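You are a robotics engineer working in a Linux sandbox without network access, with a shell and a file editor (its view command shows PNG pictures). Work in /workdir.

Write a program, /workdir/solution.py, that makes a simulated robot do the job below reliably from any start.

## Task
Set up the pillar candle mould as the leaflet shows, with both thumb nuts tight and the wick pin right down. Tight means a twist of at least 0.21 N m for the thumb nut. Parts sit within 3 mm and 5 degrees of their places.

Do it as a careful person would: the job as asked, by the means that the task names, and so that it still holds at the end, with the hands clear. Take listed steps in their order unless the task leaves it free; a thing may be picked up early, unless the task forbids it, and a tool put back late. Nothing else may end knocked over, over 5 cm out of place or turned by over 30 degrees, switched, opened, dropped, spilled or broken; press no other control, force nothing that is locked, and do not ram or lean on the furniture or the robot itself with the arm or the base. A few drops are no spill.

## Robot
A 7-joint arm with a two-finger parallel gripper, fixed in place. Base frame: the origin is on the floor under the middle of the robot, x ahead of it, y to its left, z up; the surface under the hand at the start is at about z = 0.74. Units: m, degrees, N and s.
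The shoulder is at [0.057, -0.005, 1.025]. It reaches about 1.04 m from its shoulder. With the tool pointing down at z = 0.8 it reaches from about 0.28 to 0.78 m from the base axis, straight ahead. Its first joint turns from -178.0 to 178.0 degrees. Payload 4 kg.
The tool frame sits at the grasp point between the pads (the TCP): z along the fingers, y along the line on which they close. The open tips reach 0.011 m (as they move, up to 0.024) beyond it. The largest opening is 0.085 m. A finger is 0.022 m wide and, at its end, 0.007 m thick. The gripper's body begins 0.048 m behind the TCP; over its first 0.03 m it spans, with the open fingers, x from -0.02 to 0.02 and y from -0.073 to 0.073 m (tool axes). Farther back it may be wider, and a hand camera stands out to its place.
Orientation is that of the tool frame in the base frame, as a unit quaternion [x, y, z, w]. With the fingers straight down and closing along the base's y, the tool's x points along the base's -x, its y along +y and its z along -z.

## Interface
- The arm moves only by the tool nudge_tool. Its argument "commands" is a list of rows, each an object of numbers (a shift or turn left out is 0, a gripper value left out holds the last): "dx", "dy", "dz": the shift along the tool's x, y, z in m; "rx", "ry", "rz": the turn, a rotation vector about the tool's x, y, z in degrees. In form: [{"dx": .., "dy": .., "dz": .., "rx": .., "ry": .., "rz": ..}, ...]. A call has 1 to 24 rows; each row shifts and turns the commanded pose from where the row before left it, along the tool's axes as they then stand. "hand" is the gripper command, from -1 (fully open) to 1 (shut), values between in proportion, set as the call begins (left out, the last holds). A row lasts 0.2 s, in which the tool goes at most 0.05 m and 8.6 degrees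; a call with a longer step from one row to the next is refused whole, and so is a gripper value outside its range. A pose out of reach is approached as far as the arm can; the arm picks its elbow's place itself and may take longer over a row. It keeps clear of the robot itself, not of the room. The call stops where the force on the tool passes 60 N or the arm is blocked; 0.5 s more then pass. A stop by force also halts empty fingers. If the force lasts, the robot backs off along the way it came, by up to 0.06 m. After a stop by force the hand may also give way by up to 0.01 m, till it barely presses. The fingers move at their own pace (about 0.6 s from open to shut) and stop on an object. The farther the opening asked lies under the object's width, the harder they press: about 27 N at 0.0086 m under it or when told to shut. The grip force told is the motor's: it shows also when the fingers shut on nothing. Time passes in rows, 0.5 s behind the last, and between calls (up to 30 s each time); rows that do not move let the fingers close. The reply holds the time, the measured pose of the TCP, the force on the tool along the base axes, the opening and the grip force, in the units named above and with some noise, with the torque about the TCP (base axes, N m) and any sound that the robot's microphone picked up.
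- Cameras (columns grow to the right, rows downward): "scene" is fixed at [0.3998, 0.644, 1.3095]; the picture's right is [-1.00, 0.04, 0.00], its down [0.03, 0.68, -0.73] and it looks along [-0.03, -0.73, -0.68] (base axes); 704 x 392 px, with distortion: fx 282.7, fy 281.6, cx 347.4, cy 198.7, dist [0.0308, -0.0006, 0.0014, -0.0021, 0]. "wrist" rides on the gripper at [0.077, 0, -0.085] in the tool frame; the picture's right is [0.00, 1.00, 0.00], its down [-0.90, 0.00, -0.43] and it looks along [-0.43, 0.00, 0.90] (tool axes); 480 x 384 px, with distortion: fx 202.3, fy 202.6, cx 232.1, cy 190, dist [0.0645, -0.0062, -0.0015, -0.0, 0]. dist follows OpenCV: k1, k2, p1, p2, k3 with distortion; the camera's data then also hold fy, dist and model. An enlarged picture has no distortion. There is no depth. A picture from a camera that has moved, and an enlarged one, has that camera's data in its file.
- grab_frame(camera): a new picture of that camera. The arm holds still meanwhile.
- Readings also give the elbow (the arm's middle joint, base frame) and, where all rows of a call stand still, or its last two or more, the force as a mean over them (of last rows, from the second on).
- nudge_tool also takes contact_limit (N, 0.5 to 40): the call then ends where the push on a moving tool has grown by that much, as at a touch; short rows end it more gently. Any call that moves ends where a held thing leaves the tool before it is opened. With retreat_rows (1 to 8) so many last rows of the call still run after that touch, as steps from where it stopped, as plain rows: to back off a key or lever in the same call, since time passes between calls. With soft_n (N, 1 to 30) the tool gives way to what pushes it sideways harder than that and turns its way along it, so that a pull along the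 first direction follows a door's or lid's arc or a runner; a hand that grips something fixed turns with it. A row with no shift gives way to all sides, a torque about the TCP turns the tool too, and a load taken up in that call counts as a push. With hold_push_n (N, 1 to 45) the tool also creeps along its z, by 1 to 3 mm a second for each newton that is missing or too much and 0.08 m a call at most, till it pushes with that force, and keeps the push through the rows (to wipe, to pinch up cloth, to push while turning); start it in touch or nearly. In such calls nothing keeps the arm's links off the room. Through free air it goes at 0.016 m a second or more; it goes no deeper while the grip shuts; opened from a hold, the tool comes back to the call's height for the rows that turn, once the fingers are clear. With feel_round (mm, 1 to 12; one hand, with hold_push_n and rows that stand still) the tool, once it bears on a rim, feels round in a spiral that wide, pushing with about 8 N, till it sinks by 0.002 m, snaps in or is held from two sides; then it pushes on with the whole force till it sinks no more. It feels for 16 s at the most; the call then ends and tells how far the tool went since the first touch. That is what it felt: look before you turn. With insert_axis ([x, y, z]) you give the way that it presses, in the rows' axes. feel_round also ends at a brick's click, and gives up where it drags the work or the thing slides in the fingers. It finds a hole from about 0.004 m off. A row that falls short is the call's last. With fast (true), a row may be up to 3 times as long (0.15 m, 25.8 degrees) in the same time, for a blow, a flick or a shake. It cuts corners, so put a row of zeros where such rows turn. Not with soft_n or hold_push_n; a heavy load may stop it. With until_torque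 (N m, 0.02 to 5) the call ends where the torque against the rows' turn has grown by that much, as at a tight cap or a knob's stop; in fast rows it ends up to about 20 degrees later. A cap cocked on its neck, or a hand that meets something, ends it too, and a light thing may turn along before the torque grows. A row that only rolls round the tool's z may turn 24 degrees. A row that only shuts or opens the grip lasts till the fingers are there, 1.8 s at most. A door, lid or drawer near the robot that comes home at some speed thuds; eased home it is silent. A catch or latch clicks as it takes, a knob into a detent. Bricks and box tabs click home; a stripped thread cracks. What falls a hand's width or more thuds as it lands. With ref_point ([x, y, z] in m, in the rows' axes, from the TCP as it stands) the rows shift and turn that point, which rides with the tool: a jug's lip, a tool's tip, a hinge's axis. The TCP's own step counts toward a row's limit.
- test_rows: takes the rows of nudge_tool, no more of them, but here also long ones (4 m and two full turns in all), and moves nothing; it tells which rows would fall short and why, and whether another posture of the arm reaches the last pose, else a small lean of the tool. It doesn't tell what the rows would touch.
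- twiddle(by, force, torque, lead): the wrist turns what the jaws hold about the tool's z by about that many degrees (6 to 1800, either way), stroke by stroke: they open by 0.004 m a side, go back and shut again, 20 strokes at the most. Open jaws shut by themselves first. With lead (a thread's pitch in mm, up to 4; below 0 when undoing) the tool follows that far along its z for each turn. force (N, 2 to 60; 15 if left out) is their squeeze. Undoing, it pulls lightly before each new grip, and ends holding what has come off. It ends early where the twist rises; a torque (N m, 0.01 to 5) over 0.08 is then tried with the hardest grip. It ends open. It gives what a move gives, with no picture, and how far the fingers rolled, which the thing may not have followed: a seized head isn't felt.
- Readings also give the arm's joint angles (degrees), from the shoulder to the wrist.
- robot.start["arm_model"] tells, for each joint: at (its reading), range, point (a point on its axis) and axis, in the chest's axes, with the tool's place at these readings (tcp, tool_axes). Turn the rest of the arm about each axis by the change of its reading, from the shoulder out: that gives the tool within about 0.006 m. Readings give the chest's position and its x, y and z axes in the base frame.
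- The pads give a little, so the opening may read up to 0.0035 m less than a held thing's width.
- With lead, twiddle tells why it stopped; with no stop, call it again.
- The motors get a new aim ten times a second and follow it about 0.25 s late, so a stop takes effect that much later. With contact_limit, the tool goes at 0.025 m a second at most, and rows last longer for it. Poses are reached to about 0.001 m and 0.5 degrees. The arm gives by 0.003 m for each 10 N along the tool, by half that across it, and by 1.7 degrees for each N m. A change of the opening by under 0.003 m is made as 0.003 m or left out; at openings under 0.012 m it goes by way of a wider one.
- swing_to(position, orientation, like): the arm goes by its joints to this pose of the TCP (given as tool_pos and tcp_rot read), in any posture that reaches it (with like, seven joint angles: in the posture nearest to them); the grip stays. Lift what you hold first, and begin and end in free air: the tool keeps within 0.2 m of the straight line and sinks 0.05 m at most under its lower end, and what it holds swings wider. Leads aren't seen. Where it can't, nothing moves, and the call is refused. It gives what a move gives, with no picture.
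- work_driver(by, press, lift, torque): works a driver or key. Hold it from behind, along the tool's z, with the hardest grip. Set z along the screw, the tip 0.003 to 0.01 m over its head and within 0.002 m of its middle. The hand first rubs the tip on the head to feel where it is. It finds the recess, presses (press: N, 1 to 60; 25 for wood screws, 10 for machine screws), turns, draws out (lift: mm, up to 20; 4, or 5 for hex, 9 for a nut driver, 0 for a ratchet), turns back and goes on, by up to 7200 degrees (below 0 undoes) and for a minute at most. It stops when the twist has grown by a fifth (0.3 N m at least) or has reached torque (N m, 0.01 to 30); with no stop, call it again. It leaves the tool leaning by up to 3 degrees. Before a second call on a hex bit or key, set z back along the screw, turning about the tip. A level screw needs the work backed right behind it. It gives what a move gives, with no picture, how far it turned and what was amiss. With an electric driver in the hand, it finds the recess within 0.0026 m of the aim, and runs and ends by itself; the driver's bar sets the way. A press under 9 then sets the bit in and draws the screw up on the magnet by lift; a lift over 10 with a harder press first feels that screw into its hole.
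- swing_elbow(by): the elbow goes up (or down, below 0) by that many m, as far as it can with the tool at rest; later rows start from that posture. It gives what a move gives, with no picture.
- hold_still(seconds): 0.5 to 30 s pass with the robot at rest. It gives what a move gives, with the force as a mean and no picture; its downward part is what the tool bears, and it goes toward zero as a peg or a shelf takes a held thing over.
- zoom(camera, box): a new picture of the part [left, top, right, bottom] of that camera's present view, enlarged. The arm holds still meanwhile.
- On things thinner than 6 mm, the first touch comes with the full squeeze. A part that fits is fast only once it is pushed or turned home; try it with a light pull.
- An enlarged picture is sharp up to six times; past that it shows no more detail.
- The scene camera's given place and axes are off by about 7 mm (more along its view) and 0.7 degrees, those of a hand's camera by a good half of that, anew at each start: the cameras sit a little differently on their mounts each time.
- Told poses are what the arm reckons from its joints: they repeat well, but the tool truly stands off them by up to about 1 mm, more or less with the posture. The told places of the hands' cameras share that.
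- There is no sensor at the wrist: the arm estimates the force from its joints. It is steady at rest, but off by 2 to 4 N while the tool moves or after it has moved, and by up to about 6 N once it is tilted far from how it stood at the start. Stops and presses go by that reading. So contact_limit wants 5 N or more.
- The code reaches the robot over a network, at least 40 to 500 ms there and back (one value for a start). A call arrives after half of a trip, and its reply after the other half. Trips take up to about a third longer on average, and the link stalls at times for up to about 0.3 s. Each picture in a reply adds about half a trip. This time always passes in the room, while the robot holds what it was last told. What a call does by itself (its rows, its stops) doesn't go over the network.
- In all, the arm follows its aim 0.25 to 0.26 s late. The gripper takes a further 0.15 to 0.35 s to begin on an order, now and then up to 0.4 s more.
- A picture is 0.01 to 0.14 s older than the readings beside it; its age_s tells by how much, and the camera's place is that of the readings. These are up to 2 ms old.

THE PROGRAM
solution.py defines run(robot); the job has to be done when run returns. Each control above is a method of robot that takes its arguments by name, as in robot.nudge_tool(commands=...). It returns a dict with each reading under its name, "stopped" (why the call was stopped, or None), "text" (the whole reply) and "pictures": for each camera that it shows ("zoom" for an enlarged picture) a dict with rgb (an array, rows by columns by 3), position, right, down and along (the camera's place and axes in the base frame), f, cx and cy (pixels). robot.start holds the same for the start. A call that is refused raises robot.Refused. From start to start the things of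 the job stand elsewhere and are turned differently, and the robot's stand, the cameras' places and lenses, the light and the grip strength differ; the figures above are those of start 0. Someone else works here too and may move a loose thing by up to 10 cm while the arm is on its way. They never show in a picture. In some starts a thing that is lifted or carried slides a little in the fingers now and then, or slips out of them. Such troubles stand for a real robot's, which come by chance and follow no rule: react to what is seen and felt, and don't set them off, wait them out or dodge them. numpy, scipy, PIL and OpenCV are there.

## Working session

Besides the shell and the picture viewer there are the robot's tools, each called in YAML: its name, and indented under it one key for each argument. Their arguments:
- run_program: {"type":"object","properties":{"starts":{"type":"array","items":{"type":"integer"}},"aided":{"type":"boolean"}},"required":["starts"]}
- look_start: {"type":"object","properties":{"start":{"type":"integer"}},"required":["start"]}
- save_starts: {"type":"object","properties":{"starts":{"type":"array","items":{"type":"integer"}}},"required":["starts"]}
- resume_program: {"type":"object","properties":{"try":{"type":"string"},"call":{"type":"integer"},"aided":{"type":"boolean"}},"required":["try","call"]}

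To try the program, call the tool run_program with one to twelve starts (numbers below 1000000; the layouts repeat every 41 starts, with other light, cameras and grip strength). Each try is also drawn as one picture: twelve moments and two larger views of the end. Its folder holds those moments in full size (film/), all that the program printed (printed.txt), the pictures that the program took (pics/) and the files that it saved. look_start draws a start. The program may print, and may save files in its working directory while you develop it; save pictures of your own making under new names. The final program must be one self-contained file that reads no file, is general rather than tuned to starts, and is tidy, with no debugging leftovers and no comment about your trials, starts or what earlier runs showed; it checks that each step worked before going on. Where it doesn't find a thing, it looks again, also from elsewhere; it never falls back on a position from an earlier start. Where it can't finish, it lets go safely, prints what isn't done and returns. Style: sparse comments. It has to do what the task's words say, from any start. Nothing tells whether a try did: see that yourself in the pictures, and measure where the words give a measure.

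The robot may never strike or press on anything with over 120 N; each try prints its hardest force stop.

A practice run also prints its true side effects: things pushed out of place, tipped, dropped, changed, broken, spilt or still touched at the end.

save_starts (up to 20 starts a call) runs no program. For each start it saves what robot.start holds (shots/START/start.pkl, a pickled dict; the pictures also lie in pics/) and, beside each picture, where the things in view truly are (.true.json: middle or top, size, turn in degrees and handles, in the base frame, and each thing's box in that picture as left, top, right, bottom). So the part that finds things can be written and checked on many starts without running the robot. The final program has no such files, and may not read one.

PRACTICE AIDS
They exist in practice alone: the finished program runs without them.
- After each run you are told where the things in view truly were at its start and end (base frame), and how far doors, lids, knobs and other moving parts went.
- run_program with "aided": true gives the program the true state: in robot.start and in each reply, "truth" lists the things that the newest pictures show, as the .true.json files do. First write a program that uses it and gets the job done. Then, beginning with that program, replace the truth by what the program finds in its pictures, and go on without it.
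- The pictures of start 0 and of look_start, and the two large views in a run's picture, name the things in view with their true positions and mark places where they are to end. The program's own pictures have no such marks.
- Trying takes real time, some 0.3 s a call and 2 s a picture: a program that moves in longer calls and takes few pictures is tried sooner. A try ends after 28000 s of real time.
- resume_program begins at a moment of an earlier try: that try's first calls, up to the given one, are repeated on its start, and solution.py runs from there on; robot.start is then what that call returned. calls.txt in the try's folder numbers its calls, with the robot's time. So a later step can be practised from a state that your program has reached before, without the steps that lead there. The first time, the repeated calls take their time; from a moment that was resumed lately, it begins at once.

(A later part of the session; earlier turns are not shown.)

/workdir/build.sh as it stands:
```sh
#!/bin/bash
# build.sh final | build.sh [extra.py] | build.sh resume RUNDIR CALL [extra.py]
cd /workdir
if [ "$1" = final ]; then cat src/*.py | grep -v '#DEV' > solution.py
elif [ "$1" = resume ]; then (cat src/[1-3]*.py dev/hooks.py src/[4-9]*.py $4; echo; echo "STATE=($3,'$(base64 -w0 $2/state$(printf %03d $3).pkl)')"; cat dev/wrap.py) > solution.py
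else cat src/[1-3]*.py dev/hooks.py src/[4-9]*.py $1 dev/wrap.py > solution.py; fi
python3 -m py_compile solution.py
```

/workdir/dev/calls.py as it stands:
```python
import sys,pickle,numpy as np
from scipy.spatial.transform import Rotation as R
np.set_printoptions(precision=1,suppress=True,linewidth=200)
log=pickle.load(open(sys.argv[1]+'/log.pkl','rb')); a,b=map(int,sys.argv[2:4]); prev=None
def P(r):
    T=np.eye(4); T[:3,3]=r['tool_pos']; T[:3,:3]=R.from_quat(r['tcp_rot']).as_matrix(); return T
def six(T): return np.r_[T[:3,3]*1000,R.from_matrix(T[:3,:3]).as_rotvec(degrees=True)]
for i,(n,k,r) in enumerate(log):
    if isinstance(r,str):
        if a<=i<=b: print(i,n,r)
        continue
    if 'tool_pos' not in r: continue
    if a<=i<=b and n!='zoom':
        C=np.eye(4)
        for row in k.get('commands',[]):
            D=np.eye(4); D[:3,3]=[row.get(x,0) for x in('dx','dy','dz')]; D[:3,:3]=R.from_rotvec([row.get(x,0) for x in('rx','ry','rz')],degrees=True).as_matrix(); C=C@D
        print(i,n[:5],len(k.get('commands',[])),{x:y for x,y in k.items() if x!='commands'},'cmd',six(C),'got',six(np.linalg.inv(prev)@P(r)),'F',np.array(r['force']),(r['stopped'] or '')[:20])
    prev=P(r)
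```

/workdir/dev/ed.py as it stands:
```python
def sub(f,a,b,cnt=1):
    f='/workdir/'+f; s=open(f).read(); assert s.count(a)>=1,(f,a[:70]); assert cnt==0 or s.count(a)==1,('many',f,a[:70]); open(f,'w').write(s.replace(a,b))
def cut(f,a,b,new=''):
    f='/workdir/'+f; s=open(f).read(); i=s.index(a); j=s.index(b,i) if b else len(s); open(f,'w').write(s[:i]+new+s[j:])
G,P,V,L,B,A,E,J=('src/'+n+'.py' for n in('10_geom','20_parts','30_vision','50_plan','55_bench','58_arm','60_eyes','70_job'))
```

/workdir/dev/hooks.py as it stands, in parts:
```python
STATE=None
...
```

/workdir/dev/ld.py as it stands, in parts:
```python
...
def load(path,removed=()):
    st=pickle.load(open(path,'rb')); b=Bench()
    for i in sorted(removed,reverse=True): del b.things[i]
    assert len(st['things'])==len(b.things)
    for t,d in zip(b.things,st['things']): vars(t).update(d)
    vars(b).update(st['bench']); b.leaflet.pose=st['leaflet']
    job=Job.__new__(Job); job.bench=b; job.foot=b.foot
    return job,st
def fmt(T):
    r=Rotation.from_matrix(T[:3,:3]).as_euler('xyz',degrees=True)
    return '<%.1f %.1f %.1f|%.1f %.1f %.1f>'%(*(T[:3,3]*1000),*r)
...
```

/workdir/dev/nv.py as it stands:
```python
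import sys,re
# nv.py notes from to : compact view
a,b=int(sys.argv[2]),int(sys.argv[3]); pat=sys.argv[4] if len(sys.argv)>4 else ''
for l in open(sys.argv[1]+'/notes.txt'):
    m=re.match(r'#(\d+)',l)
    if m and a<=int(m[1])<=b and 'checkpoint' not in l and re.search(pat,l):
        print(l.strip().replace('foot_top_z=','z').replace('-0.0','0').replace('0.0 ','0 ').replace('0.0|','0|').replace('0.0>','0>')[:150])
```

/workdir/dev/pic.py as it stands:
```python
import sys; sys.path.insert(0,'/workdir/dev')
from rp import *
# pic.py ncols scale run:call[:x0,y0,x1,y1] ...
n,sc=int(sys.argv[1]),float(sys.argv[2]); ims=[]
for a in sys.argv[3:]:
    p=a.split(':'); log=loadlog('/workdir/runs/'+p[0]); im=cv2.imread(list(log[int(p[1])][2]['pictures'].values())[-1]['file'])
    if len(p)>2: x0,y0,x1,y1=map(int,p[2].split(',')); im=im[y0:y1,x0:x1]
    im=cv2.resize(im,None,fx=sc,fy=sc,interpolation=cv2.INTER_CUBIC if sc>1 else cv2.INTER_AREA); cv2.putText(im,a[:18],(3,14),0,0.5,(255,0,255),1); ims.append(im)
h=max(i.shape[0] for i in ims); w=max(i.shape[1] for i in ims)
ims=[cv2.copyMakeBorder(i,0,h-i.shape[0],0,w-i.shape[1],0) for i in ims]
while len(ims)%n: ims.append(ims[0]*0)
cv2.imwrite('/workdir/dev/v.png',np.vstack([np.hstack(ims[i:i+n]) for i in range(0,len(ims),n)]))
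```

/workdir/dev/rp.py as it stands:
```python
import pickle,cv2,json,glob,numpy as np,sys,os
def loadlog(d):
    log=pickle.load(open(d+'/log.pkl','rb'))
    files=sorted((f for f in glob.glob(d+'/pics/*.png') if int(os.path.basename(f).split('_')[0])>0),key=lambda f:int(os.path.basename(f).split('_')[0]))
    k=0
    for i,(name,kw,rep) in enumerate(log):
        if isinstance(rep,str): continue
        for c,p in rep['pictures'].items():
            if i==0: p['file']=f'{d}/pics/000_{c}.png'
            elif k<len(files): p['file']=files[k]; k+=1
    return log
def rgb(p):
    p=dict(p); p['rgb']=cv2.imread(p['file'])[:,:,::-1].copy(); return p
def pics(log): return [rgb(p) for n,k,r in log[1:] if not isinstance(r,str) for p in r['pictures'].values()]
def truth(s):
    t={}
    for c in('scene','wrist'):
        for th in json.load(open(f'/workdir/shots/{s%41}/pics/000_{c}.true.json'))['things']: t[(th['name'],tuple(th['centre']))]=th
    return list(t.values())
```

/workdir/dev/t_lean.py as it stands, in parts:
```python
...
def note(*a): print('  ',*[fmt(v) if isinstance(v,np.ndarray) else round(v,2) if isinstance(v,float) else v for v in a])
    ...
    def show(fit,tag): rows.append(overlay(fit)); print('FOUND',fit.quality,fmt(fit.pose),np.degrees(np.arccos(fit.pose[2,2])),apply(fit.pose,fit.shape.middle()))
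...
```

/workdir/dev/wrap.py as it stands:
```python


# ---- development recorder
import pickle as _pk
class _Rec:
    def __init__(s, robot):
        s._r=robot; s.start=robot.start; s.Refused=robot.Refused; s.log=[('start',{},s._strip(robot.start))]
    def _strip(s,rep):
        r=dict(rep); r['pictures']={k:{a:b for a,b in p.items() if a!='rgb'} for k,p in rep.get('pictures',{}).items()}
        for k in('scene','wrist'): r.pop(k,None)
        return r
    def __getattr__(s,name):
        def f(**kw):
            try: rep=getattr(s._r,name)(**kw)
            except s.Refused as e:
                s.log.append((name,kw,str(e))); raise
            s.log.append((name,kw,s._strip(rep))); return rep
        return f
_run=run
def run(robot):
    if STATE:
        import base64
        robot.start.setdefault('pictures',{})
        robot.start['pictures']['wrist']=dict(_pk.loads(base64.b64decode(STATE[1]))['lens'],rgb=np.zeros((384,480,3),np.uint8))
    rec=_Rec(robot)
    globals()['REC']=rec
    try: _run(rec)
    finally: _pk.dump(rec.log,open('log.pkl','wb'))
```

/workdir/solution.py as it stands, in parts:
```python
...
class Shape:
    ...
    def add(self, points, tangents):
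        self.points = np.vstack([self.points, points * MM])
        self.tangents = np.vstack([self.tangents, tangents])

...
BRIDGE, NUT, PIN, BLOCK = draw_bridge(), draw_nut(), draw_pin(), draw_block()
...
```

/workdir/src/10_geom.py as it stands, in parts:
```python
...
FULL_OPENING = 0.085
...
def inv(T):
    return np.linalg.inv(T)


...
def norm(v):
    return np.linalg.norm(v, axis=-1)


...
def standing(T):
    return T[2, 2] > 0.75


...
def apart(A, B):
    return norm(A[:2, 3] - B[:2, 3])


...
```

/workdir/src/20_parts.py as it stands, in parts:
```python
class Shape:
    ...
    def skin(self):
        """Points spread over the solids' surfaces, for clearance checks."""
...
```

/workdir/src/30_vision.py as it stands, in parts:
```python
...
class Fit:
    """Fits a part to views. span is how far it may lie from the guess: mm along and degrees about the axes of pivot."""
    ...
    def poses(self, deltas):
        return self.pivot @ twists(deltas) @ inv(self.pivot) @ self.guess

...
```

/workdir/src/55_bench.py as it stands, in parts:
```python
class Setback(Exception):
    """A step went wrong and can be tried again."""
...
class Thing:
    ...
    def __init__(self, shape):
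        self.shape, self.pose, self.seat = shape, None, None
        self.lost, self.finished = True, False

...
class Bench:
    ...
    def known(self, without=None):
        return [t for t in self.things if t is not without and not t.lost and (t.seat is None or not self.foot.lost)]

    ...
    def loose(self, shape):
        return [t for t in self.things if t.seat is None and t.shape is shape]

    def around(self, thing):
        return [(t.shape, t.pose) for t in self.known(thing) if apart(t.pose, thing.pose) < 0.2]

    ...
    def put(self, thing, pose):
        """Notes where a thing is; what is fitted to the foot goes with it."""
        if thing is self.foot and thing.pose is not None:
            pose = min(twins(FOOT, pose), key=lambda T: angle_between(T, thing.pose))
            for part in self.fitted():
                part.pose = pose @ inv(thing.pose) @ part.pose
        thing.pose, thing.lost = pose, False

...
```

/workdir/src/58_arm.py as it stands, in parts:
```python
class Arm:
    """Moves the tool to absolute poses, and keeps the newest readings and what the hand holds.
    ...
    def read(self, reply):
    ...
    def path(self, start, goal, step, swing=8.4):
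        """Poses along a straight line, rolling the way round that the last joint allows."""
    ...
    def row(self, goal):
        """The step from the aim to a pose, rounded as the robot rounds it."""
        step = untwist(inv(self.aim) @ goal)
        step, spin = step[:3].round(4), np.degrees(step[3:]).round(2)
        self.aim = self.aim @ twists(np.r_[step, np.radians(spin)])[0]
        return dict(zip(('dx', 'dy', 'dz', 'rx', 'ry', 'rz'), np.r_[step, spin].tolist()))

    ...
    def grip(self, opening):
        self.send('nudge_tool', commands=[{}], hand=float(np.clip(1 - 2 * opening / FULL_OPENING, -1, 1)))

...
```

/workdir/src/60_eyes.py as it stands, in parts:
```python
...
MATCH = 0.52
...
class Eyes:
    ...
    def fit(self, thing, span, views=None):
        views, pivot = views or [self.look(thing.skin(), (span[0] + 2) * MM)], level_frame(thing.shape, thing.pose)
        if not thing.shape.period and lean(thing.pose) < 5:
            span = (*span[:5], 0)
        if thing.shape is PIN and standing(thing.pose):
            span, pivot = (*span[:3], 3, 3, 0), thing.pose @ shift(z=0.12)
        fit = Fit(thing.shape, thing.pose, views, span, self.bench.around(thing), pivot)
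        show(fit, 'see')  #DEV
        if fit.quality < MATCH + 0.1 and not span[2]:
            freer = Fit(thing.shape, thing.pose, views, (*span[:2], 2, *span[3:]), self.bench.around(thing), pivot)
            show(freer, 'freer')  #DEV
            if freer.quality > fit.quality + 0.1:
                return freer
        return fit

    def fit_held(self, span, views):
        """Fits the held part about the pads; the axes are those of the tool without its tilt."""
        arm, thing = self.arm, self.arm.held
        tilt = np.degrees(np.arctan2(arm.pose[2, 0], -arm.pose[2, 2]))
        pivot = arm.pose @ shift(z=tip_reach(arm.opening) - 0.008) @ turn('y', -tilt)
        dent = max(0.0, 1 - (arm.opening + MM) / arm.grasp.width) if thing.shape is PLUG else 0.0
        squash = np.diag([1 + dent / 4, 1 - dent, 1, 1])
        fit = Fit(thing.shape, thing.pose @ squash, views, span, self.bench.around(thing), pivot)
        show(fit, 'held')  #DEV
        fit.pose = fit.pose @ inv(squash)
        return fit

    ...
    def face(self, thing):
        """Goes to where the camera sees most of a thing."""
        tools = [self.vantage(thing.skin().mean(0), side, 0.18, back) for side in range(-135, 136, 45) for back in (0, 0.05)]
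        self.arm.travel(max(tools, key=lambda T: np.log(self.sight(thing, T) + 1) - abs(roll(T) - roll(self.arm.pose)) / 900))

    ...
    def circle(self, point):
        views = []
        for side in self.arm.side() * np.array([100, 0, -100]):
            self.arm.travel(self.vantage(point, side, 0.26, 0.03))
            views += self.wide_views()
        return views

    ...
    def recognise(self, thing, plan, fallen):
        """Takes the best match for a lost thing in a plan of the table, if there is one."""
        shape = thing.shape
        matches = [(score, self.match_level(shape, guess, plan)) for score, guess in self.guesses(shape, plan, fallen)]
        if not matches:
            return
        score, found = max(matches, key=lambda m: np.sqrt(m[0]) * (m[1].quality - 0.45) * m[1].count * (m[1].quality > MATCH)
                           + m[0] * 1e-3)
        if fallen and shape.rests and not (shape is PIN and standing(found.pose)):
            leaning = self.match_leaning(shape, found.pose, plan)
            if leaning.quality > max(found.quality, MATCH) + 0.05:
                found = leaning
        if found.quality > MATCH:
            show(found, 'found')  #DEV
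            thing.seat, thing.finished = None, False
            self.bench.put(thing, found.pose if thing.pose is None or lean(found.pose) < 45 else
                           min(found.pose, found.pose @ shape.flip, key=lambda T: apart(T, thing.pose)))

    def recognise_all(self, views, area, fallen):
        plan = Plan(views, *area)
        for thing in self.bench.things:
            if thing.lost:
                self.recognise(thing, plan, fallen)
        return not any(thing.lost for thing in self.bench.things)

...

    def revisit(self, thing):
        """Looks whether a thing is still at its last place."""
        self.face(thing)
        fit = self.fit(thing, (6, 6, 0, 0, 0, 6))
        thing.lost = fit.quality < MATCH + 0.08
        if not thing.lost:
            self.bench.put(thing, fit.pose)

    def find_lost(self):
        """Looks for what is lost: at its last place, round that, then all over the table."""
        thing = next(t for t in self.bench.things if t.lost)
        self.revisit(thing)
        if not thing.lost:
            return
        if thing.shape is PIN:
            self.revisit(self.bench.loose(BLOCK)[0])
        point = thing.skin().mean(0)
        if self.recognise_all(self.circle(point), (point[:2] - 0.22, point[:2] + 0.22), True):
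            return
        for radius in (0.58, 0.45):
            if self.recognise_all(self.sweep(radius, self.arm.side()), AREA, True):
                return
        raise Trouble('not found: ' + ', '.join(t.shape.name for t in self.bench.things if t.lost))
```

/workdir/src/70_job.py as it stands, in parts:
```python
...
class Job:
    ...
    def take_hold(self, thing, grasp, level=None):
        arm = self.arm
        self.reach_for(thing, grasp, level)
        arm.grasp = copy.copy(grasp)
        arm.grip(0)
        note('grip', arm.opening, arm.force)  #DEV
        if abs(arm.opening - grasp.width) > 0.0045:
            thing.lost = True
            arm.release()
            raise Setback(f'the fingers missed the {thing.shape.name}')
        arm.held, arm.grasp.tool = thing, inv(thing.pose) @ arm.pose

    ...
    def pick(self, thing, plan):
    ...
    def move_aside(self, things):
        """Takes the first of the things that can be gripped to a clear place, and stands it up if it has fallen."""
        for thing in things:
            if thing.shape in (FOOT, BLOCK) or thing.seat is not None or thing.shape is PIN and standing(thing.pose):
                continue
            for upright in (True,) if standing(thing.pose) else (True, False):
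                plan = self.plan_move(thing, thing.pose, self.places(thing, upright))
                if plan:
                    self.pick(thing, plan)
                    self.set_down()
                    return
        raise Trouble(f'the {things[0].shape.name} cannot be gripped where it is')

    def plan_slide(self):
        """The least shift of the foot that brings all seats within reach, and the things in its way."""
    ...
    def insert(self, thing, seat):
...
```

View /workdir/dev/v.png

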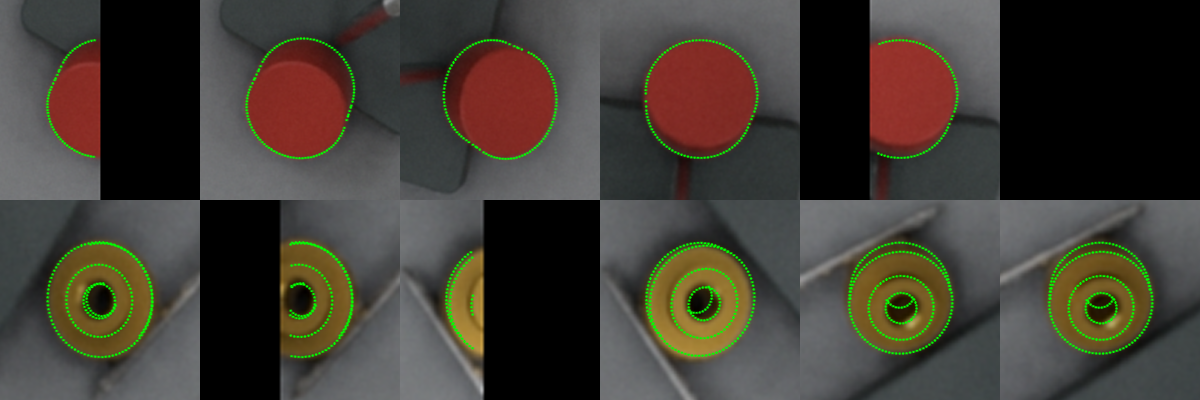

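```bash
cd /workdir && python3 dev/nv.py runs/018_start9 154 172 'see|freer|down|held'; cp dev/v.png dev/v0.png; python3 dev/pic.py 3 0.8 018_start9:156 018_start9:169 018_start9:171; cp dev/v.png dev/v1.png; cp dev/v0.png dev/v.png
```

```text
#156 o41 see nut q0.07 n171 d <6.0 -1.2 0|0 0 -0.6> err[-32.4 10.9 41.7] tilt=169 z[0.74, 0.762]
#156 o42 freer nut q0.07 n171 d <5.9 -0.4 0|0 0 -0.1> err[-32.4 11.7 41.8] tilt=169 z[0.74, 0.762]
#169 o44 see nut q0.56 n235 d <-0.1 0.3 0|0 0 0> err[-1.0 -0.3 -2.5] tilt=169 z[0.74, 0.762]
#169 o45 freer nut q0.56 n235 d <-0.1 0.3 0|0 0 0> err[-1.0 -0.3 -2.5] tilt=169 z[0.74, 0.762]
#171 o46 see nut q0.30 n229 d <-0.1 0.1 0|0 0 0> err[-1.0 -0.3 -2.5] tilt=169 z[0.74, 0.762]
#171 o47 freer nut q0.31 n229 d <-0.1 0 -0.6|0 0 0> err[-1.1 -0.3 -3.1] tilt=169 z[0.74, 0.762]
```

View /workdir/dev/v1.png

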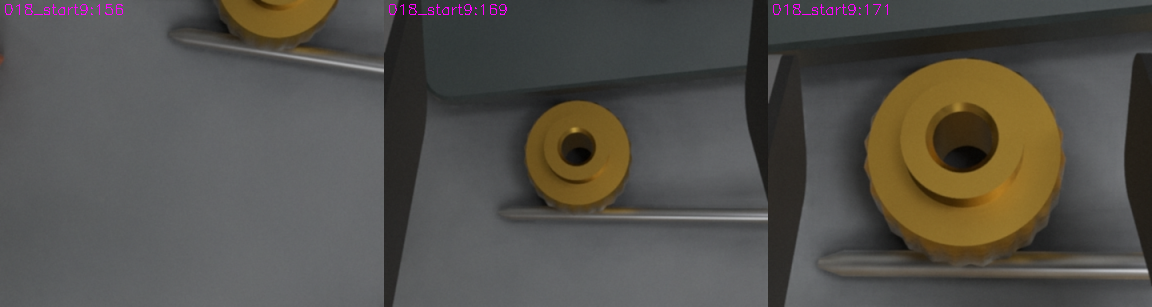

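```bash
cd /workdir && python3 - <<'EOF'
import sys; sys.path.insert(0,'dev')
from ed import *
cut(E,"        if fit.quality < MATCH + 0.1 and not span[2]:","    def fit_held","""        raised_span, leaning_span = (*span[:2], 2, *span[3:]), (*span[:2], 4, 12, 12, span[5])
        for freer_span, limit in ((raised_span, MATCH + 0.1), (leaning_span, MATCH * thing.fallen)):
            if fit.quality < limit and not span[2]:
                freer = Fit(thing.shape, thing.pose, views, freer_span, self.bench.around(thing), pivot)
                show(freer, 'freer')  #DEV
                fit = freer if freer.quality > fit.quality + 0.1 else fit
        return fit

""")
sub(B,"self.lost, self.finished = True, False","self.lost, self.fallen, self.finished = True, False, False")
sub(E,"thing.seat, thing.finished = None, False","thing.seat, thing.fallen, thing.finished = None, fallen, False")
sub(J,"        arm.held, arm.grasp.tool = thing, inv(thing.pose) @ arm.pose","        arm.held, arm.grasp.tool, thing.fallen = thing, inv(thing.pose) @ arm.pose, False")
cut(E,"    def revisit","        for radius in (0.58, 0.45):","""    def confirm(self, thing, views=None):
        \"\"\"Looks whether a thing is still at its last place, and tells.\"\"\"
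        if views is None:
            self.face(thing)
        fit = self.fit(thing, (6, 6, 0, 0, 0, 6), views)
        thing.lost = fit.quality < MATCH + 0.08
        if not thing.lost:
            self.bench.put(thing, fit.pose)
        return not thing.lost

    def find_lost(self):
        \"\"\"Looks for what is lost: at its last place, round that, then all over the table.\"\"\"
        thing = next(t for t in self.bench.things if t.lost)
        if self.confirm(thing):
            return
        if thing.shape is PIN:
            self.confirm(self.bench.loose(BLOCK)[0])
        point = thing.skin().mean(0)
        views = self.circle(point)
        if thing.seat is not None and self.confirm(thing, views):
            return
        if self.recognise_all(views, (point[:2] - 0.22, point[:2] + 0.22), True):
            return
""")
sub(J,"""                self.pick(thing, plan)
                return
        self.move_aside(things[:1 + standing(things[0].pose)] + sorted(self.bench.known(), key=lambda t: apart(t.pose, things[0].pose))[1:4])
""","""                self.pick(thing, plan)
                return
        near = cKDTree(things[0].skin())
        neighbours = sorted(self.bench.known(things[0]), key=lambda t: near.query(t.skin())[0].min())
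        self.move_aside(things[:1 + standing(things[0].pose)] + neighbours[:3])
""")
EOF
cat > dev/x_slip.py <<'EOF'


_follow, _pick = Arm.follow, Job.pick
_slip = dict(left=None, done=set(), rng=None)
def _pick2(self, thing, plan):
    if _slip['rng'] is None:
        _slip['rng'] = np.random.default_rng(int(abs(self.eyes.lens['f']) * 1e3) + SEED)
    _slip['left'] = None
    _pick(self, thing, plan)
    i = self.bench.things.index(thing)
    if i not in _slip['done'] and not STATE:
        _slip['done'].add(i)
        if _slip['rng'].random() < ODDS.get(thing.shape.name, 0):
            _slip['left'] = _slip['rng'].uniform(0.03, 0.24)
def _follow2(self, poses, **options):
    if self.held and _slip['left'] is not None and not options:
        last = self.aim
        for k, T in enumerate(poses):
            _slip['left'] -= norm(T[:3, 3] - last[:3, 3]); last = T
            if _slip['left'] < 0:
                _slip['left'] = None
                if k: _follow(self, poses[:k])
                thing = self.held
                self.robot.nudge_tool(commands=[self.row(T) for T in poses[k:k + 3]], hand=float(max(-1, 1 - 2 * (self.opening + 0.012) / FULL_OPENING)))
                self.grip(0)
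                self.aim, self.samples = self.pose.copy(), 1
                thing.pose = poses[min(k + 1, len(poses) - 1)] @ inv(self.grasp.tool)
                thing.lost, self.held = True, None
                note('INJECTED', thing.shape.name, thing.pose)
                raise Setback(f'injected slip of the {thing.shape.name}')
    return _follow(self, poses, **options)
Arm.follow, Job.pick = _follow2, _pick2
SEED = 0
ODDS = dict(plug=0.6, half=0.5, clip=0.6, collar=0.6, bridge=0.8, nut=0.6, pin=1.0)
EOF
./build.sh dev/x_slip.py
```

```text
(no output)
```

run_program:
  starts: [8,12,14,15]
  aided: true

```text
start 8: the program ran to its end; ended at 3309 s after 2064 calls; force stops 0; side effects: none; picture: runs/020_start8/film.png
truly, at the start (base frame, m): mould foot middle [0.731, 0.217, 0.81], turned -91.0 degrees; mould plug middle [0.542, -0.1, 0.751], turned -19.0 degrees; mould half middle [0.611, 0.276, 0.78], turned -105.0 degrees; mould clip middle [0.597, 0.027, 0.77], turned -121.0 degrees; mould half middle [0.711, 0.369, 0.78], turned -47.0 degrees; mould clip middle [0.574, -0.012, 0.77], turned -101.0 degrees; pouring collar middle [0.486, 0.304, 0.75], turned -143.0 degrees; mould bridge middle [0.557, 0.152, 0.751], turned -65.0 degrees; wick pin middle [0.68, -0.152, 0.81], turned -57.0 degrees; thumb nut middle [0.535, 0.035, 0.748], turned 53.0 degrees; thumb nut middle [0.739, 0.026, 0.748], turned -118.0 degrees; pin block middle [0.682, -0.153, 0.76], turned -57.0 degrees; brown wax layer middle [0.75, -0.4, 0.748], turned -90.0 degrees
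truly, at the end (base frame, m): mould foot middle [0.696, 0.207, 0.81], turned -97.0 degrees; mould half middle [0.698, 0.221, 0.8], turned 83.0 degrees; mould clip middle [0.657, 0.213, 0.786], turned 83.0 degrees; mould half middle [0.695, 0.193, 0.8], turned -97.0 degrees; mould clip middle [0.545, -0.093, 0.77], turned 0.0 degrees; pouring collar middle [0.486, 0.304, 0.75], turned -143.0 degrees; mould bridge middle [0.557, 0.152, 0.751], turned -65.0 degrees; wick pin middle [0.68, -0.152, 0.81], turned -57.0 degrees; thumb nut middle [0.535, 0.035, 0.748], turned 53.0 degrees; thumb nut middle [0.739, 0.026, 0.748], turned -118.0 degrees; pin block middle [0.682, -0.153, 0.76], turned -57.0 degrees; brown wax layer middle [0.75, -0.4, 0.748], turned -90.0 degrees
Trying again: injected slip of the plug.
Trying again: the clip is not where it was.
Trying again: injected slip of the clip.
Stopped: the steps make no headway. Not done: collar, nut, nut, pin, clip, clip, bridge.

start 12: the program ran to its end; ended at 726 s after 450 calls; force stops 0; side effects: none; picture: runs/020_start12/film.png
truly, at the start (base frame, m): mould foot middle [0.598, 0.196, 0.81], turned -101.0 degrees; mould plug middle [0.459, -0.019, 0.751], turned 155.0 degrees; mould half middle [0.449, 0.353, 0.78], turned 122.0 degrees; mould clip middle [0.65, 0.029, 0.77], turned -66.0 degrees; mould half middle [0.595, 0.363, 0.78], turned -46.0 degrees; mould clip middle [0.692, 0.071, 0.77], turned -89.0 degrees; pouring collar middle [0.723, 0.16, 0.75], turned -120.0 degrees; mould bridge middle [0.495, 0.173, 0.751], turned -86.0 degrees; wick pin middle [0.73, -0.018, 0.81], turned -116.0 degrees; thumb nut middle [0.549, 0.053, 0.748], turned -107.0 degrees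; thumb nut middle [0.584, -0.087, 0.748], turned -18.0 degrees
truly, at the end (base frame, m): 
Trying again: the half slipped out of the fingers.
Trying again: injected slip of the clip.
Trying again: the collar is not where it was.
Trying again: injected slip of the nut.
Trying again: injected slip of the nut.
Trying again: the nut slipped out of the fingers.
Trying again: the nut slipped out of the fingers.
Stopped: the nut cannot be gripped where it is. Not done: nut, nut, pin.

start 14: the program ran to its end; ended at 643 s after 397 calls; force stops 1, the hardest at 60 N; side effects: none; picture: runs/020_start14/film.png
truly, at the start (base frame, m): mould foot middle [0.47, 0.188, 0.81], turned -88.0 degrees; mould plug middle [0.347, 0.328, 0.751], turned 0.0 degrees; mould half middle [0.613, 0.096, 0.78], turned 18.0 degrees; mould clip middle [0.546, 0.009, 0.77], turned -100.0 degrees; mould half middle [0.618, 0.201, 0.78], turned -117.0 degrees; mould clip middle [0.486, 0.016, 0.77], turned -69.0 degrees; pouring collar middle [0.53, 0.343, 0.75], turned 86.0 degrees; mould bridge middle [0.374, 0.148, 0.751], turned -95.0 degrees; wick pin middle [0.5, -0.11, 0.81], turned -122.0 degrees; thumb nut middle [0.314, 0.137, 0.748], turned -39.0 degrees; thumb nut middle [0.439, 0.047, 0.748], turned 63.0 degrees; pin block middle [0.5, -0.112, 0.76], turned -122.0 degrees; leaflet middle [0.803, 0.091, 0.873], turned -97.0 degrees
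truly, at the end (base frame, m): mould foot middle [0.47, 0.188, 0.81], turned -88.0 degrees; mould half middle [0.47, 0.173, 0.8], turned -88.0 degrees; mould clip middle [0.429, 0.186, 0.786], turned 92.0 degrees; mould half middle [0.47, 0.201, 0.8], turned 92.0 degrees; pouring collar middle [0.47, 0.187, 0.843], turned -137.0 degrees; mould bridge middle [0.47, 0.188, 0.865], turned -88.0 degrees; wick pin middle [0.5, -0.11, 0.81], turned -122.0 degrees; thumb nut middle [0.314, 0.137, 0.748], turned -39.0 degrees; thumb nut middle [0.221, 0.077, 0.054], turned -45.0 degrees
Trying again: injected slip of the half.
Trying again: injected slip of the clip.
Trying again: the collar is not where it was.
Trying again: the bridge is not where it was.
Trying again: injected slip of the nut.
Stopped: not found: nut. Not done: nut, nut, pin.

start 15: the program ran to its end; ended at 1564 s after 632 calls; force stops 0; side effects: none; picture: runs/020_start15/film.png
truly, at the start (base frame, m): mould foot middle [0.462, 0.135, 0.81], turned -95.0 degrees; mould plug middle [0.488, 0.356, 0.751], turned -99.0 degrees; mould half middle [0.616, 0.303, 0.78], turned -72.0 degrees; mould clip middle [0.553, 0.117, 0.77], turned -105.0 degrees; mould half middle [0.631, 0.13, 0.78], turned 169.0 degrees; mould clip middle [0.577, 0.063, 0.77], turned -65.0 degrees; pouring collar middle [0.293, 0.173, 0.75], turned 68.0 degrees; mould bridge middle [0.37, 0.15, 0.751], turned -90.0 degrees; wick pin middle [0.577, -0.139, 0.81], turned -57.0 degrees; thumb nut middle [0.396, -0.031, 0.748], turned 164.0 degrees; thumb nut middle [0.483, -0.043, 0.748], turned -152.0 degrees; pin block middle [0.578, -0.14, 0.76], turned -57.0 degrees
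truly, at the end (base frame, m): mould foot middle [0.462, 0.134, 0.81], turned -96.0 degrees; mould plug middle [0.461, 0.135, 0.767], turned -66.0 degrees; mould half middle [0.46, 0.12, 0.8], turned -96.0 degrees; mould clip middle [0.421, 0.139, 0.786], turned 85.0 degrees; mould half middle [0.463, 0.148, 0.8], turned 84.0 degrees; mould clip middle [0.501, 0.13, 0.786], turned -96.0 degrees; pouring collar middle [0.462, 0.134, 0.843], turned 33.0 degrees; mould bridge middle [0.461, 0.135, 0.865], turned 84.0 degrees; wick pin middle [0.461, 0.135, 0.831], turned -83.0 degrees; thumb nut middle [0.468, 0.194, 0.874], turned -90.0 degrees; thumb nut middle [0.456, 0.075, 0.875], turned 13.0 degrees; pin block middle [0.578, -0.14, 0.76], turned -57.0 degrees; leaflet middle [0.83, 0.092, 0.873], turned -89.0 degrees
Trying again: the plug is not where it was.
Trying again: injected slip of the half.
Trying again: injected slip of the clip.
Trying again: the clip is not where it was.
Trying again: the clip slipped out of the fingers.
Trying again: the clip is not where it was.
Trying again: the bridge slipped out of the fingers.
Trying again: injected slip of the nut.
Trying again: injected slip of the nut.
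Trying again: injected slip of the pin.
The mould is set up.
```

```bash
cd /workdir; python3 dev/nv.py runs/020_start8 0 260 'plan clip|SETBACK|INJ|slide|seated' | uniq -f2 | head -20; ls runs/020_start8/state*.pkl | sed -n 10,20p | tr '\n' ' '; echo; echo ---12; python3 dev/nv.py runs/020_start12 330 460 | grep -v 'match' | uniq -f1 | cut -c1-130| tail -75
```

```text
#25 slide foot [-38.1 -12.3 0.0]mm -5 ['half']
#45 slide foot [-38.1 -12.3 0.0]mm -5 []
#58 slide foot [-11.4 -3.7 0.0]mm -4.51e-16 []
#84 INJECTED plug <593.7 2.6 898.3|0.1 -0.4 12.6>
#84 SETBACK injected slip of the plug
#116 seated plug <-0.3 0 0.6|0 0 0>
#146 seated half <-2.2 1.4 -0.1|0 0 0.1>
#169 seated half <3.3 -1.6 -0.1|0 0 1.0>
#227 plan clip 4.57
#230 SETBACK the clip is not where it was
#241 plan clip 2.33
#255 INJECTED clip <580.6 50.7 897.7|-0.2 0 178.2>
#255 SETBACK injected slip of the clip
runs/020_start8/state1019.pkl runs/020_start8/state1037.pkl runs/020_start8/state105.pkl runs/020_start8/state1055.pkl runs/020_start8/state1073.pkl runs/020_start8/state1091.pkl runs/020_start8/state1109.pkl runs/020_start8/state1127.pkl runs/020_start8/state1145.pkl runs/020_start8/state116.pkl runs/020_start8/state1163.pkl 
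---12
#330 o130 see nut q0.89 n168 d <0.4 0.2 0|0 0 0>
#332 down [-0.8 0 0.7]mm [-1.0 0.2 1.9]
#333 grip 0.03 [-0.5 0.2 2.2]
#334 o131 held nut q0.85 n146 d <0 -0.4 0|0 0 0>
#338 INJECTED nut <550.4 53.4 861.0|-0.1 0.2 15.0>
#338 SETBACK injected slip of the nut
#340 o132 see nut q0.07 n167 d <3.1 -1.1 0|0 0 0>
#340 o133 freer nut q0.10 n167 d <5.4 1.4 -0.6|0 0 0>
#349 o134 found nut q0.87 n703 d <-0.5 0.1 0|0 0 0>
#349 plan nut inf
#349 plan nut 0
#352 o135 see nut q0.86 n180 d <0.1 -0.4 0|0 0 0>
#354 o136 see nut q0.85 n168 d <1.0 0.6 0|0 0 0>
#356 down [-0.3 0 0.5]mm [-0.4 1.5 1.7]
#357 grip 0.0297 [-1.5 0.9 0.5]
#358 o137 held nut q0.90 n145 d <-0.2 0.1 0|0 0 -0.3>
#360 plan nut 0
#362 o138 held nut q0.85 n145 d <0 0 0|0 0.2 0>
#362 o139 held nut q0.85 n145 d <-0.2 0 0.3|0 0.1 0>
#364 stopped stopped in row 7: the force on the tool changed by as much a [-2.0 0.3 3.2]
#364 set down <-0.1 0.1 -0.1|0.1 -0.1 0.2> [-2.0 0.3 3.2]
#367 plan nut inf
#367 plan nut 0
#370 o140 see nut q0.84 n180 d <-0.2 -0.2 0|0 0 0>
#372 o141 see nut q0.90 n167 d <0.1 0.2 0|0 0 0>
#374 down [0.1 -0.5 0.5]mm [-0.8 0.5 2.8]
#375 grip 0.029 [-1.1 0.2 1.9]
#376 o142 held nut q0.86 n137 d <0.2 0.3 0|0 0 0>
#378 plan nut 0
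#380 o143 held nut q0.81 n137 d <0 0 0|-0.1 0.4 0>
#380 o144 held nut q0.84 n137 d <-0.2 0 0.3|-0.2 0.4 0>
#382 stopped stopped in row 7: the force on the tool changed by as much a [-1.2 0 3.4]
#382 set down <0.4 -0.2 0.1|-0.2 0.1 0.1> [-1.2 0 3.4]
#385 plan nut inf
#385 plan nut 0
#388 o145 see nut q0.85 n180 d <0.1 -0.6 0|0 0 0>
#390 o146 see nut q0.85 n167 d <0.3 0.2 0|0 0 0>
#392 down [0.3 0 0.2]mm [-1.1 0.4 1.1]
#393 grip 0.029 [-0.3 -0.9 1.0]
#394 o147 held nut q0.89 n137 d <0.2 0.1 0|0 0 -0.5>
#396 plan nut 0
#397 SETBACK the nut slipped out of the fingers
#399 o148 see nut q0.32 n178 d <6.0 2.4 0|0 0 0>
#399 o149 freer nut q0.31 n178 d <5.8 2.6 -0.6|0 0 0>
#408 o150 found nut q0.84 n1084 d <0.1 0.2 0|0 0 0>
#408 plan nut inf
#408 plan nut 0
#411 o151 see nut q0.85 n180 d <0 0.4 0|0 0 0>
#413 o152 see nut q0.85 n169 d <0.7 0 0|0 0 0>
#415 down [-0.4 0 0.2]mm [-1.1 0.1 2.4]
#416 grip 0.029 [-1.1 0.2 2.5]
#417 o153 held nut q0.90 n136 d <-0.2 -0.1 0|0 0 0.4>
#419 plan nut 0
#421 o154 held nut q0.86 n136 d <0 0 0|0 0.4 0>
#421 o155 held nut q0.86 n137 d <-0.2 0 0.3|0 0.2 0>
#423 stopped stopped in row 7: the force on the tool changed by as much a [-1.7 -0.6 2.6]
#423 set down <0.2 0.8 0|0 0 0.2> [-1.7 -0.6 2.6]
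#426 plan nut inf
#426 plan nut 0
#429 o156 see nut q0.85 n180 d <-0.2 0.2 0|0 0 0>
#431 o157 see nut q0.82 n169 d <0.5 0.4 0|0 0 0>
#433 down [-0.6 -0.7 0.5]mm [-0.5 -0.3 2.2]
#434 grip 0.029 [-1.6 -0.6 2.2]
#435 o158 held nut q0.88 n137 d <-0.2 0.3 0|0 0 0>
#437 plan nut 0
#438 SETBACK the nut slipped out of the fingers
#440 o159 see nut q0.08 n176 d <-4.7 -3.7 0|0 0 0>
#440 o160 freer nut q0.09 n176 d <-4.6 -3.8 0.3|0 0 0>
#449 o161 found nut q0.72 n142 d <0 -0.1 -0.1|0 0.2 0.8>
#449 plan nut inf
```

```bash
cd /workdir && python3 dev/nv.py runs/020_start14 0 400 'SETBACK|INJ|stopped stopped in row [0-9]*: [^t]|found|60 N|passed' | tail -14;  python3 - <<'EOF'
import pickle
log=pickle.load(open('/workdir/runs/020_start14/log.pkl','rb'))
for i,(n,k,r) in enumerate(log):
    if not isinstance(r,str) and r.get('stopped') and 'changed by' not in r['stopped']: print(i,n,r['stopped'][:150],r['tool_pos'],r['force'])
EOF
```

```text
#25 o12 found half q0.79 n498 d <0.1 0.6 0|0 0 1.7> err[-1.0 0 0.0] tilt=0 z[0.74, 0.82]
#49 stopped stopped in row 19: the force on the tool passed its limit at [0.2 1.2 1.3]
#65 INJECTED half <561.0 185.4 898.0|0 0 172.1>
#65 SETBACK injected slip of the half
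#76 o27 found half q0.86 n595 d <0.1 4.7 0.1|11.5 0.1 -1.0> err[0.2 -0.1 -0.3] tilt=90 z[0.732, 0.776]
#172 INJECTED clip <545.6 9.4 897.7|-0.2 0.1 -99.4>
#172 SETBACK injected slip of the clip
#183 o64 found clip q0.83 n731 d <0.6 -0.2 0.2|0 0 0.9> err[0 -0.4 0.4] tilt=90 z[0.74, 0.753]
#259 SETBACK the collar is not where it was
#270 o100 found collar q0.80 n1144 d <-0.3 0.1 0|0 0 0> err[-0.2 0.1 0.5] tilt=0 z[0.74, 0.761]
#298 SETBACK the bridge is not where it was
#309 o118 found bridge q0.83 n1817 d <0.4 -0.2 0|0 0 0.3> err[-0.2 0.1 0.0] tilt=0 z[0.74, 0.762]
#343 INJECTED nut <440 47.0 861.0|-0.1 0 15.8>
#343 SETBACK injected slip of the nut
49 nudge_tool stopped in row 19: the force on the tool passed its limit at 60 N (the readings are from after the stop); the commanded pose is now the measured one [0.4713, 0.1873, 0.802] [0.2, 1.2, 1.3]
```

```bash
cd /workdir && python3 dev/nv.py runs/020_start14 44 54 | cut -c1-140; python3 dev/calls.py runs/020_start14 47 51; python3 dev/nv.py runs/020_start12 296 329 | grep -v match | cut -c1-130;  ls runs/020_start12/state3*.pkl | tr '\n' ' '; cat > dev/t_st.py <<'EOF'
exec(open('/workdir/dev/ld.py').read())
for p in sys.argv[1:]:
    job,st=load(p); print(p,'held',st['held'])
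    for t in job.bench.things: print('  ',t.shape.name,fmt(t.pose),'seat' if t.seat is not None else '','lost'*t.lost)
EOF
python3 dev/t_st.py runs/020_start12/state367.pkl 2>/dev/null
```

```text
#45 o21 see plug q0.80 n140 d <0.4 0.2 2.4|0 0 0> err[0.2 0.5 0.4] tilt=1 z[0.758, 0.78]
#45 seated plug <0.4 0.2 2.4|0 0 0>
#49 stopped stopped in row 19: the force on the tool passed its limit at [0.2 1.2 1.3]
#49 pressed -0.831 [0.2 1.2 1.3]
#51 plan half 0
47 nudge 1 {'hand': 0.5294117647058824} cmd [0. 0. 0. 0. 0. 0.] got [-0.1  0.1 -0.2  0.   0.  -0. ] F [0.2 1.  0.1] 
48 nudge 1 {} cmd [-0.2  0.   7.9  0.1 -0.   0.1] got [-0.5  0.1  8.1  0.   0.  -0. ] F [1.1 0.6 1.2] 
49 nudge 24 {'contact_limit': 25} cmd [ 0.  -0.1 23.9  0.1 -0.   0. ] got [ 0.5 -1.   8.5  0.4  0.3  0. ] F [0.2 1.2 1.3] stopped in row 19: t
50 nudge 1 {} cmd [-0.6  0.6 -2.8 -0.  -0.4  0.1] got [-0.2 -0.2 -2.1  0.   0.  -0. ] F [ 0.6  1.7 -1.3] 
51 nudge 1 {} cmd [ -0.1   0.4 -14.4  -0.   -0.2   0.1] got [ -0.4   1.3 -14.7  -0.   -0.7  -0. ] F [ 0.7  1.  -1.8] 
#296 o120 held bridge q0.81 n224 d <0 0 0|0 -0.2 0> err[0.4 0.4 0.5] tilt=0 z[0.889, 0.911]
#296 o121 held bridge q0.81 n224 d <-0.1 0 0.1|0 -0.1 0> err[0.4 0.3 0.6] tilt=0 z[0.889, 0.911]
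#298 stopped stopped in row 17: the force on the tool changed by as much  [-0.9 -0.4 3.2]
#298 in 0 0 7 [-0.1 0 -0.1]mm [-0.9 -0.4 3.2]
#301 o122 see bridge q0.76 n300 d <0.2 0.1 0|0 0 -0.1> err[-0.8 0.4 -0.3] tilt=0 z[0.854, 0.876]
#301 seated bridge <0.2 0.1 0|0 0 -0.1>
#301 plan nut 0
#304 o123 see nut q0.86 n180 d <-0.5 -0.2 0|0 0 0> err[0.8 -0.4 0.5] tilt=0 z[0.74, 0.757]
#306 o124 see nut q0.88 n168 d <0.3 0.5 0|0 0 0> err[1.1 0.1 0.5] tilt=0 z[0.74, 0.757]
#308 down [0 0.4 0.3]mm [-0.4 0.3 1.6]
#309 grip 0.03 [-1.2 0.4 0.5]
#310 o125 held nut q0.87 n146 d <0.2 -0.7 0|0 0 0> err[0.3 -0.7 0.5] tilt=0 z[0.74, 0.757]
#314 INJECTED nut <585.2 -86.9 861.1|-0.1 0 -0.1>
#314 SETBACK injected slip of the nut
#316 o126 see nut q0.08 n166 d <4.8 0.5 0|0 0 0>
#316 o127 freer nut q0.08 n167 d <3.6 -5.1 0|0 0 0>
#325 o128 found nut q0.73 n915 d <-0.4 0.2 -1.2|0.2 1.0 0>
#325 plan nut inf
#325 plan nut inf
#325 plan nut 0
#328 o129 see nut q0.85 n180 d <-0.8 0 0|0 0 0>
runs/020_start12/state301.pkl runs/020_start12/state311.pkl runs/020_start12/state314.pkl runs/020_start12/state325.pkl runs/020_start12/state338.pkl runs/020_start12/state349.pkl runs/020_start12/state367.pkl runs/020_start12/state385.pkl runs/020_start12/state397.pkl runs/020_start12/state367.pkl held None
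   foot <598.5 196.9 740.0|0.0 0.0 78.9>  
   plug <599.0 196.4 757.0|0.0 0.0 48.9> seat 
   collar <599.0 198.3 832.8|0.0 0.0 108.9> seat 
   nut <517.1 -47.3 740.0|0.0 0.0 0.0>  
   nut <705.6 -128.6 752.8|-178.7 2.0 -179.0>  
   block <731.3 -20.7 740.0|0.0 0.0 63.5>  
   pin <731.6 -20.5 746.2|-1.2 1.2 63.5>  
   clip <638.2 189.7 756.0|0.0 0.0 -101.6> seat 
   clip <559.4 204.7 756.0|0.0 0.0 79.5> seat 
   bridge <598.5 196.7 853.7|0.0 0.0 -101.2> seat 
   half <598.2 197.9 760.0|0.0 0.0 78.9> seat 
   half <598.2 197.8 760.0|0.0 0.0 -101.1> seat 
```

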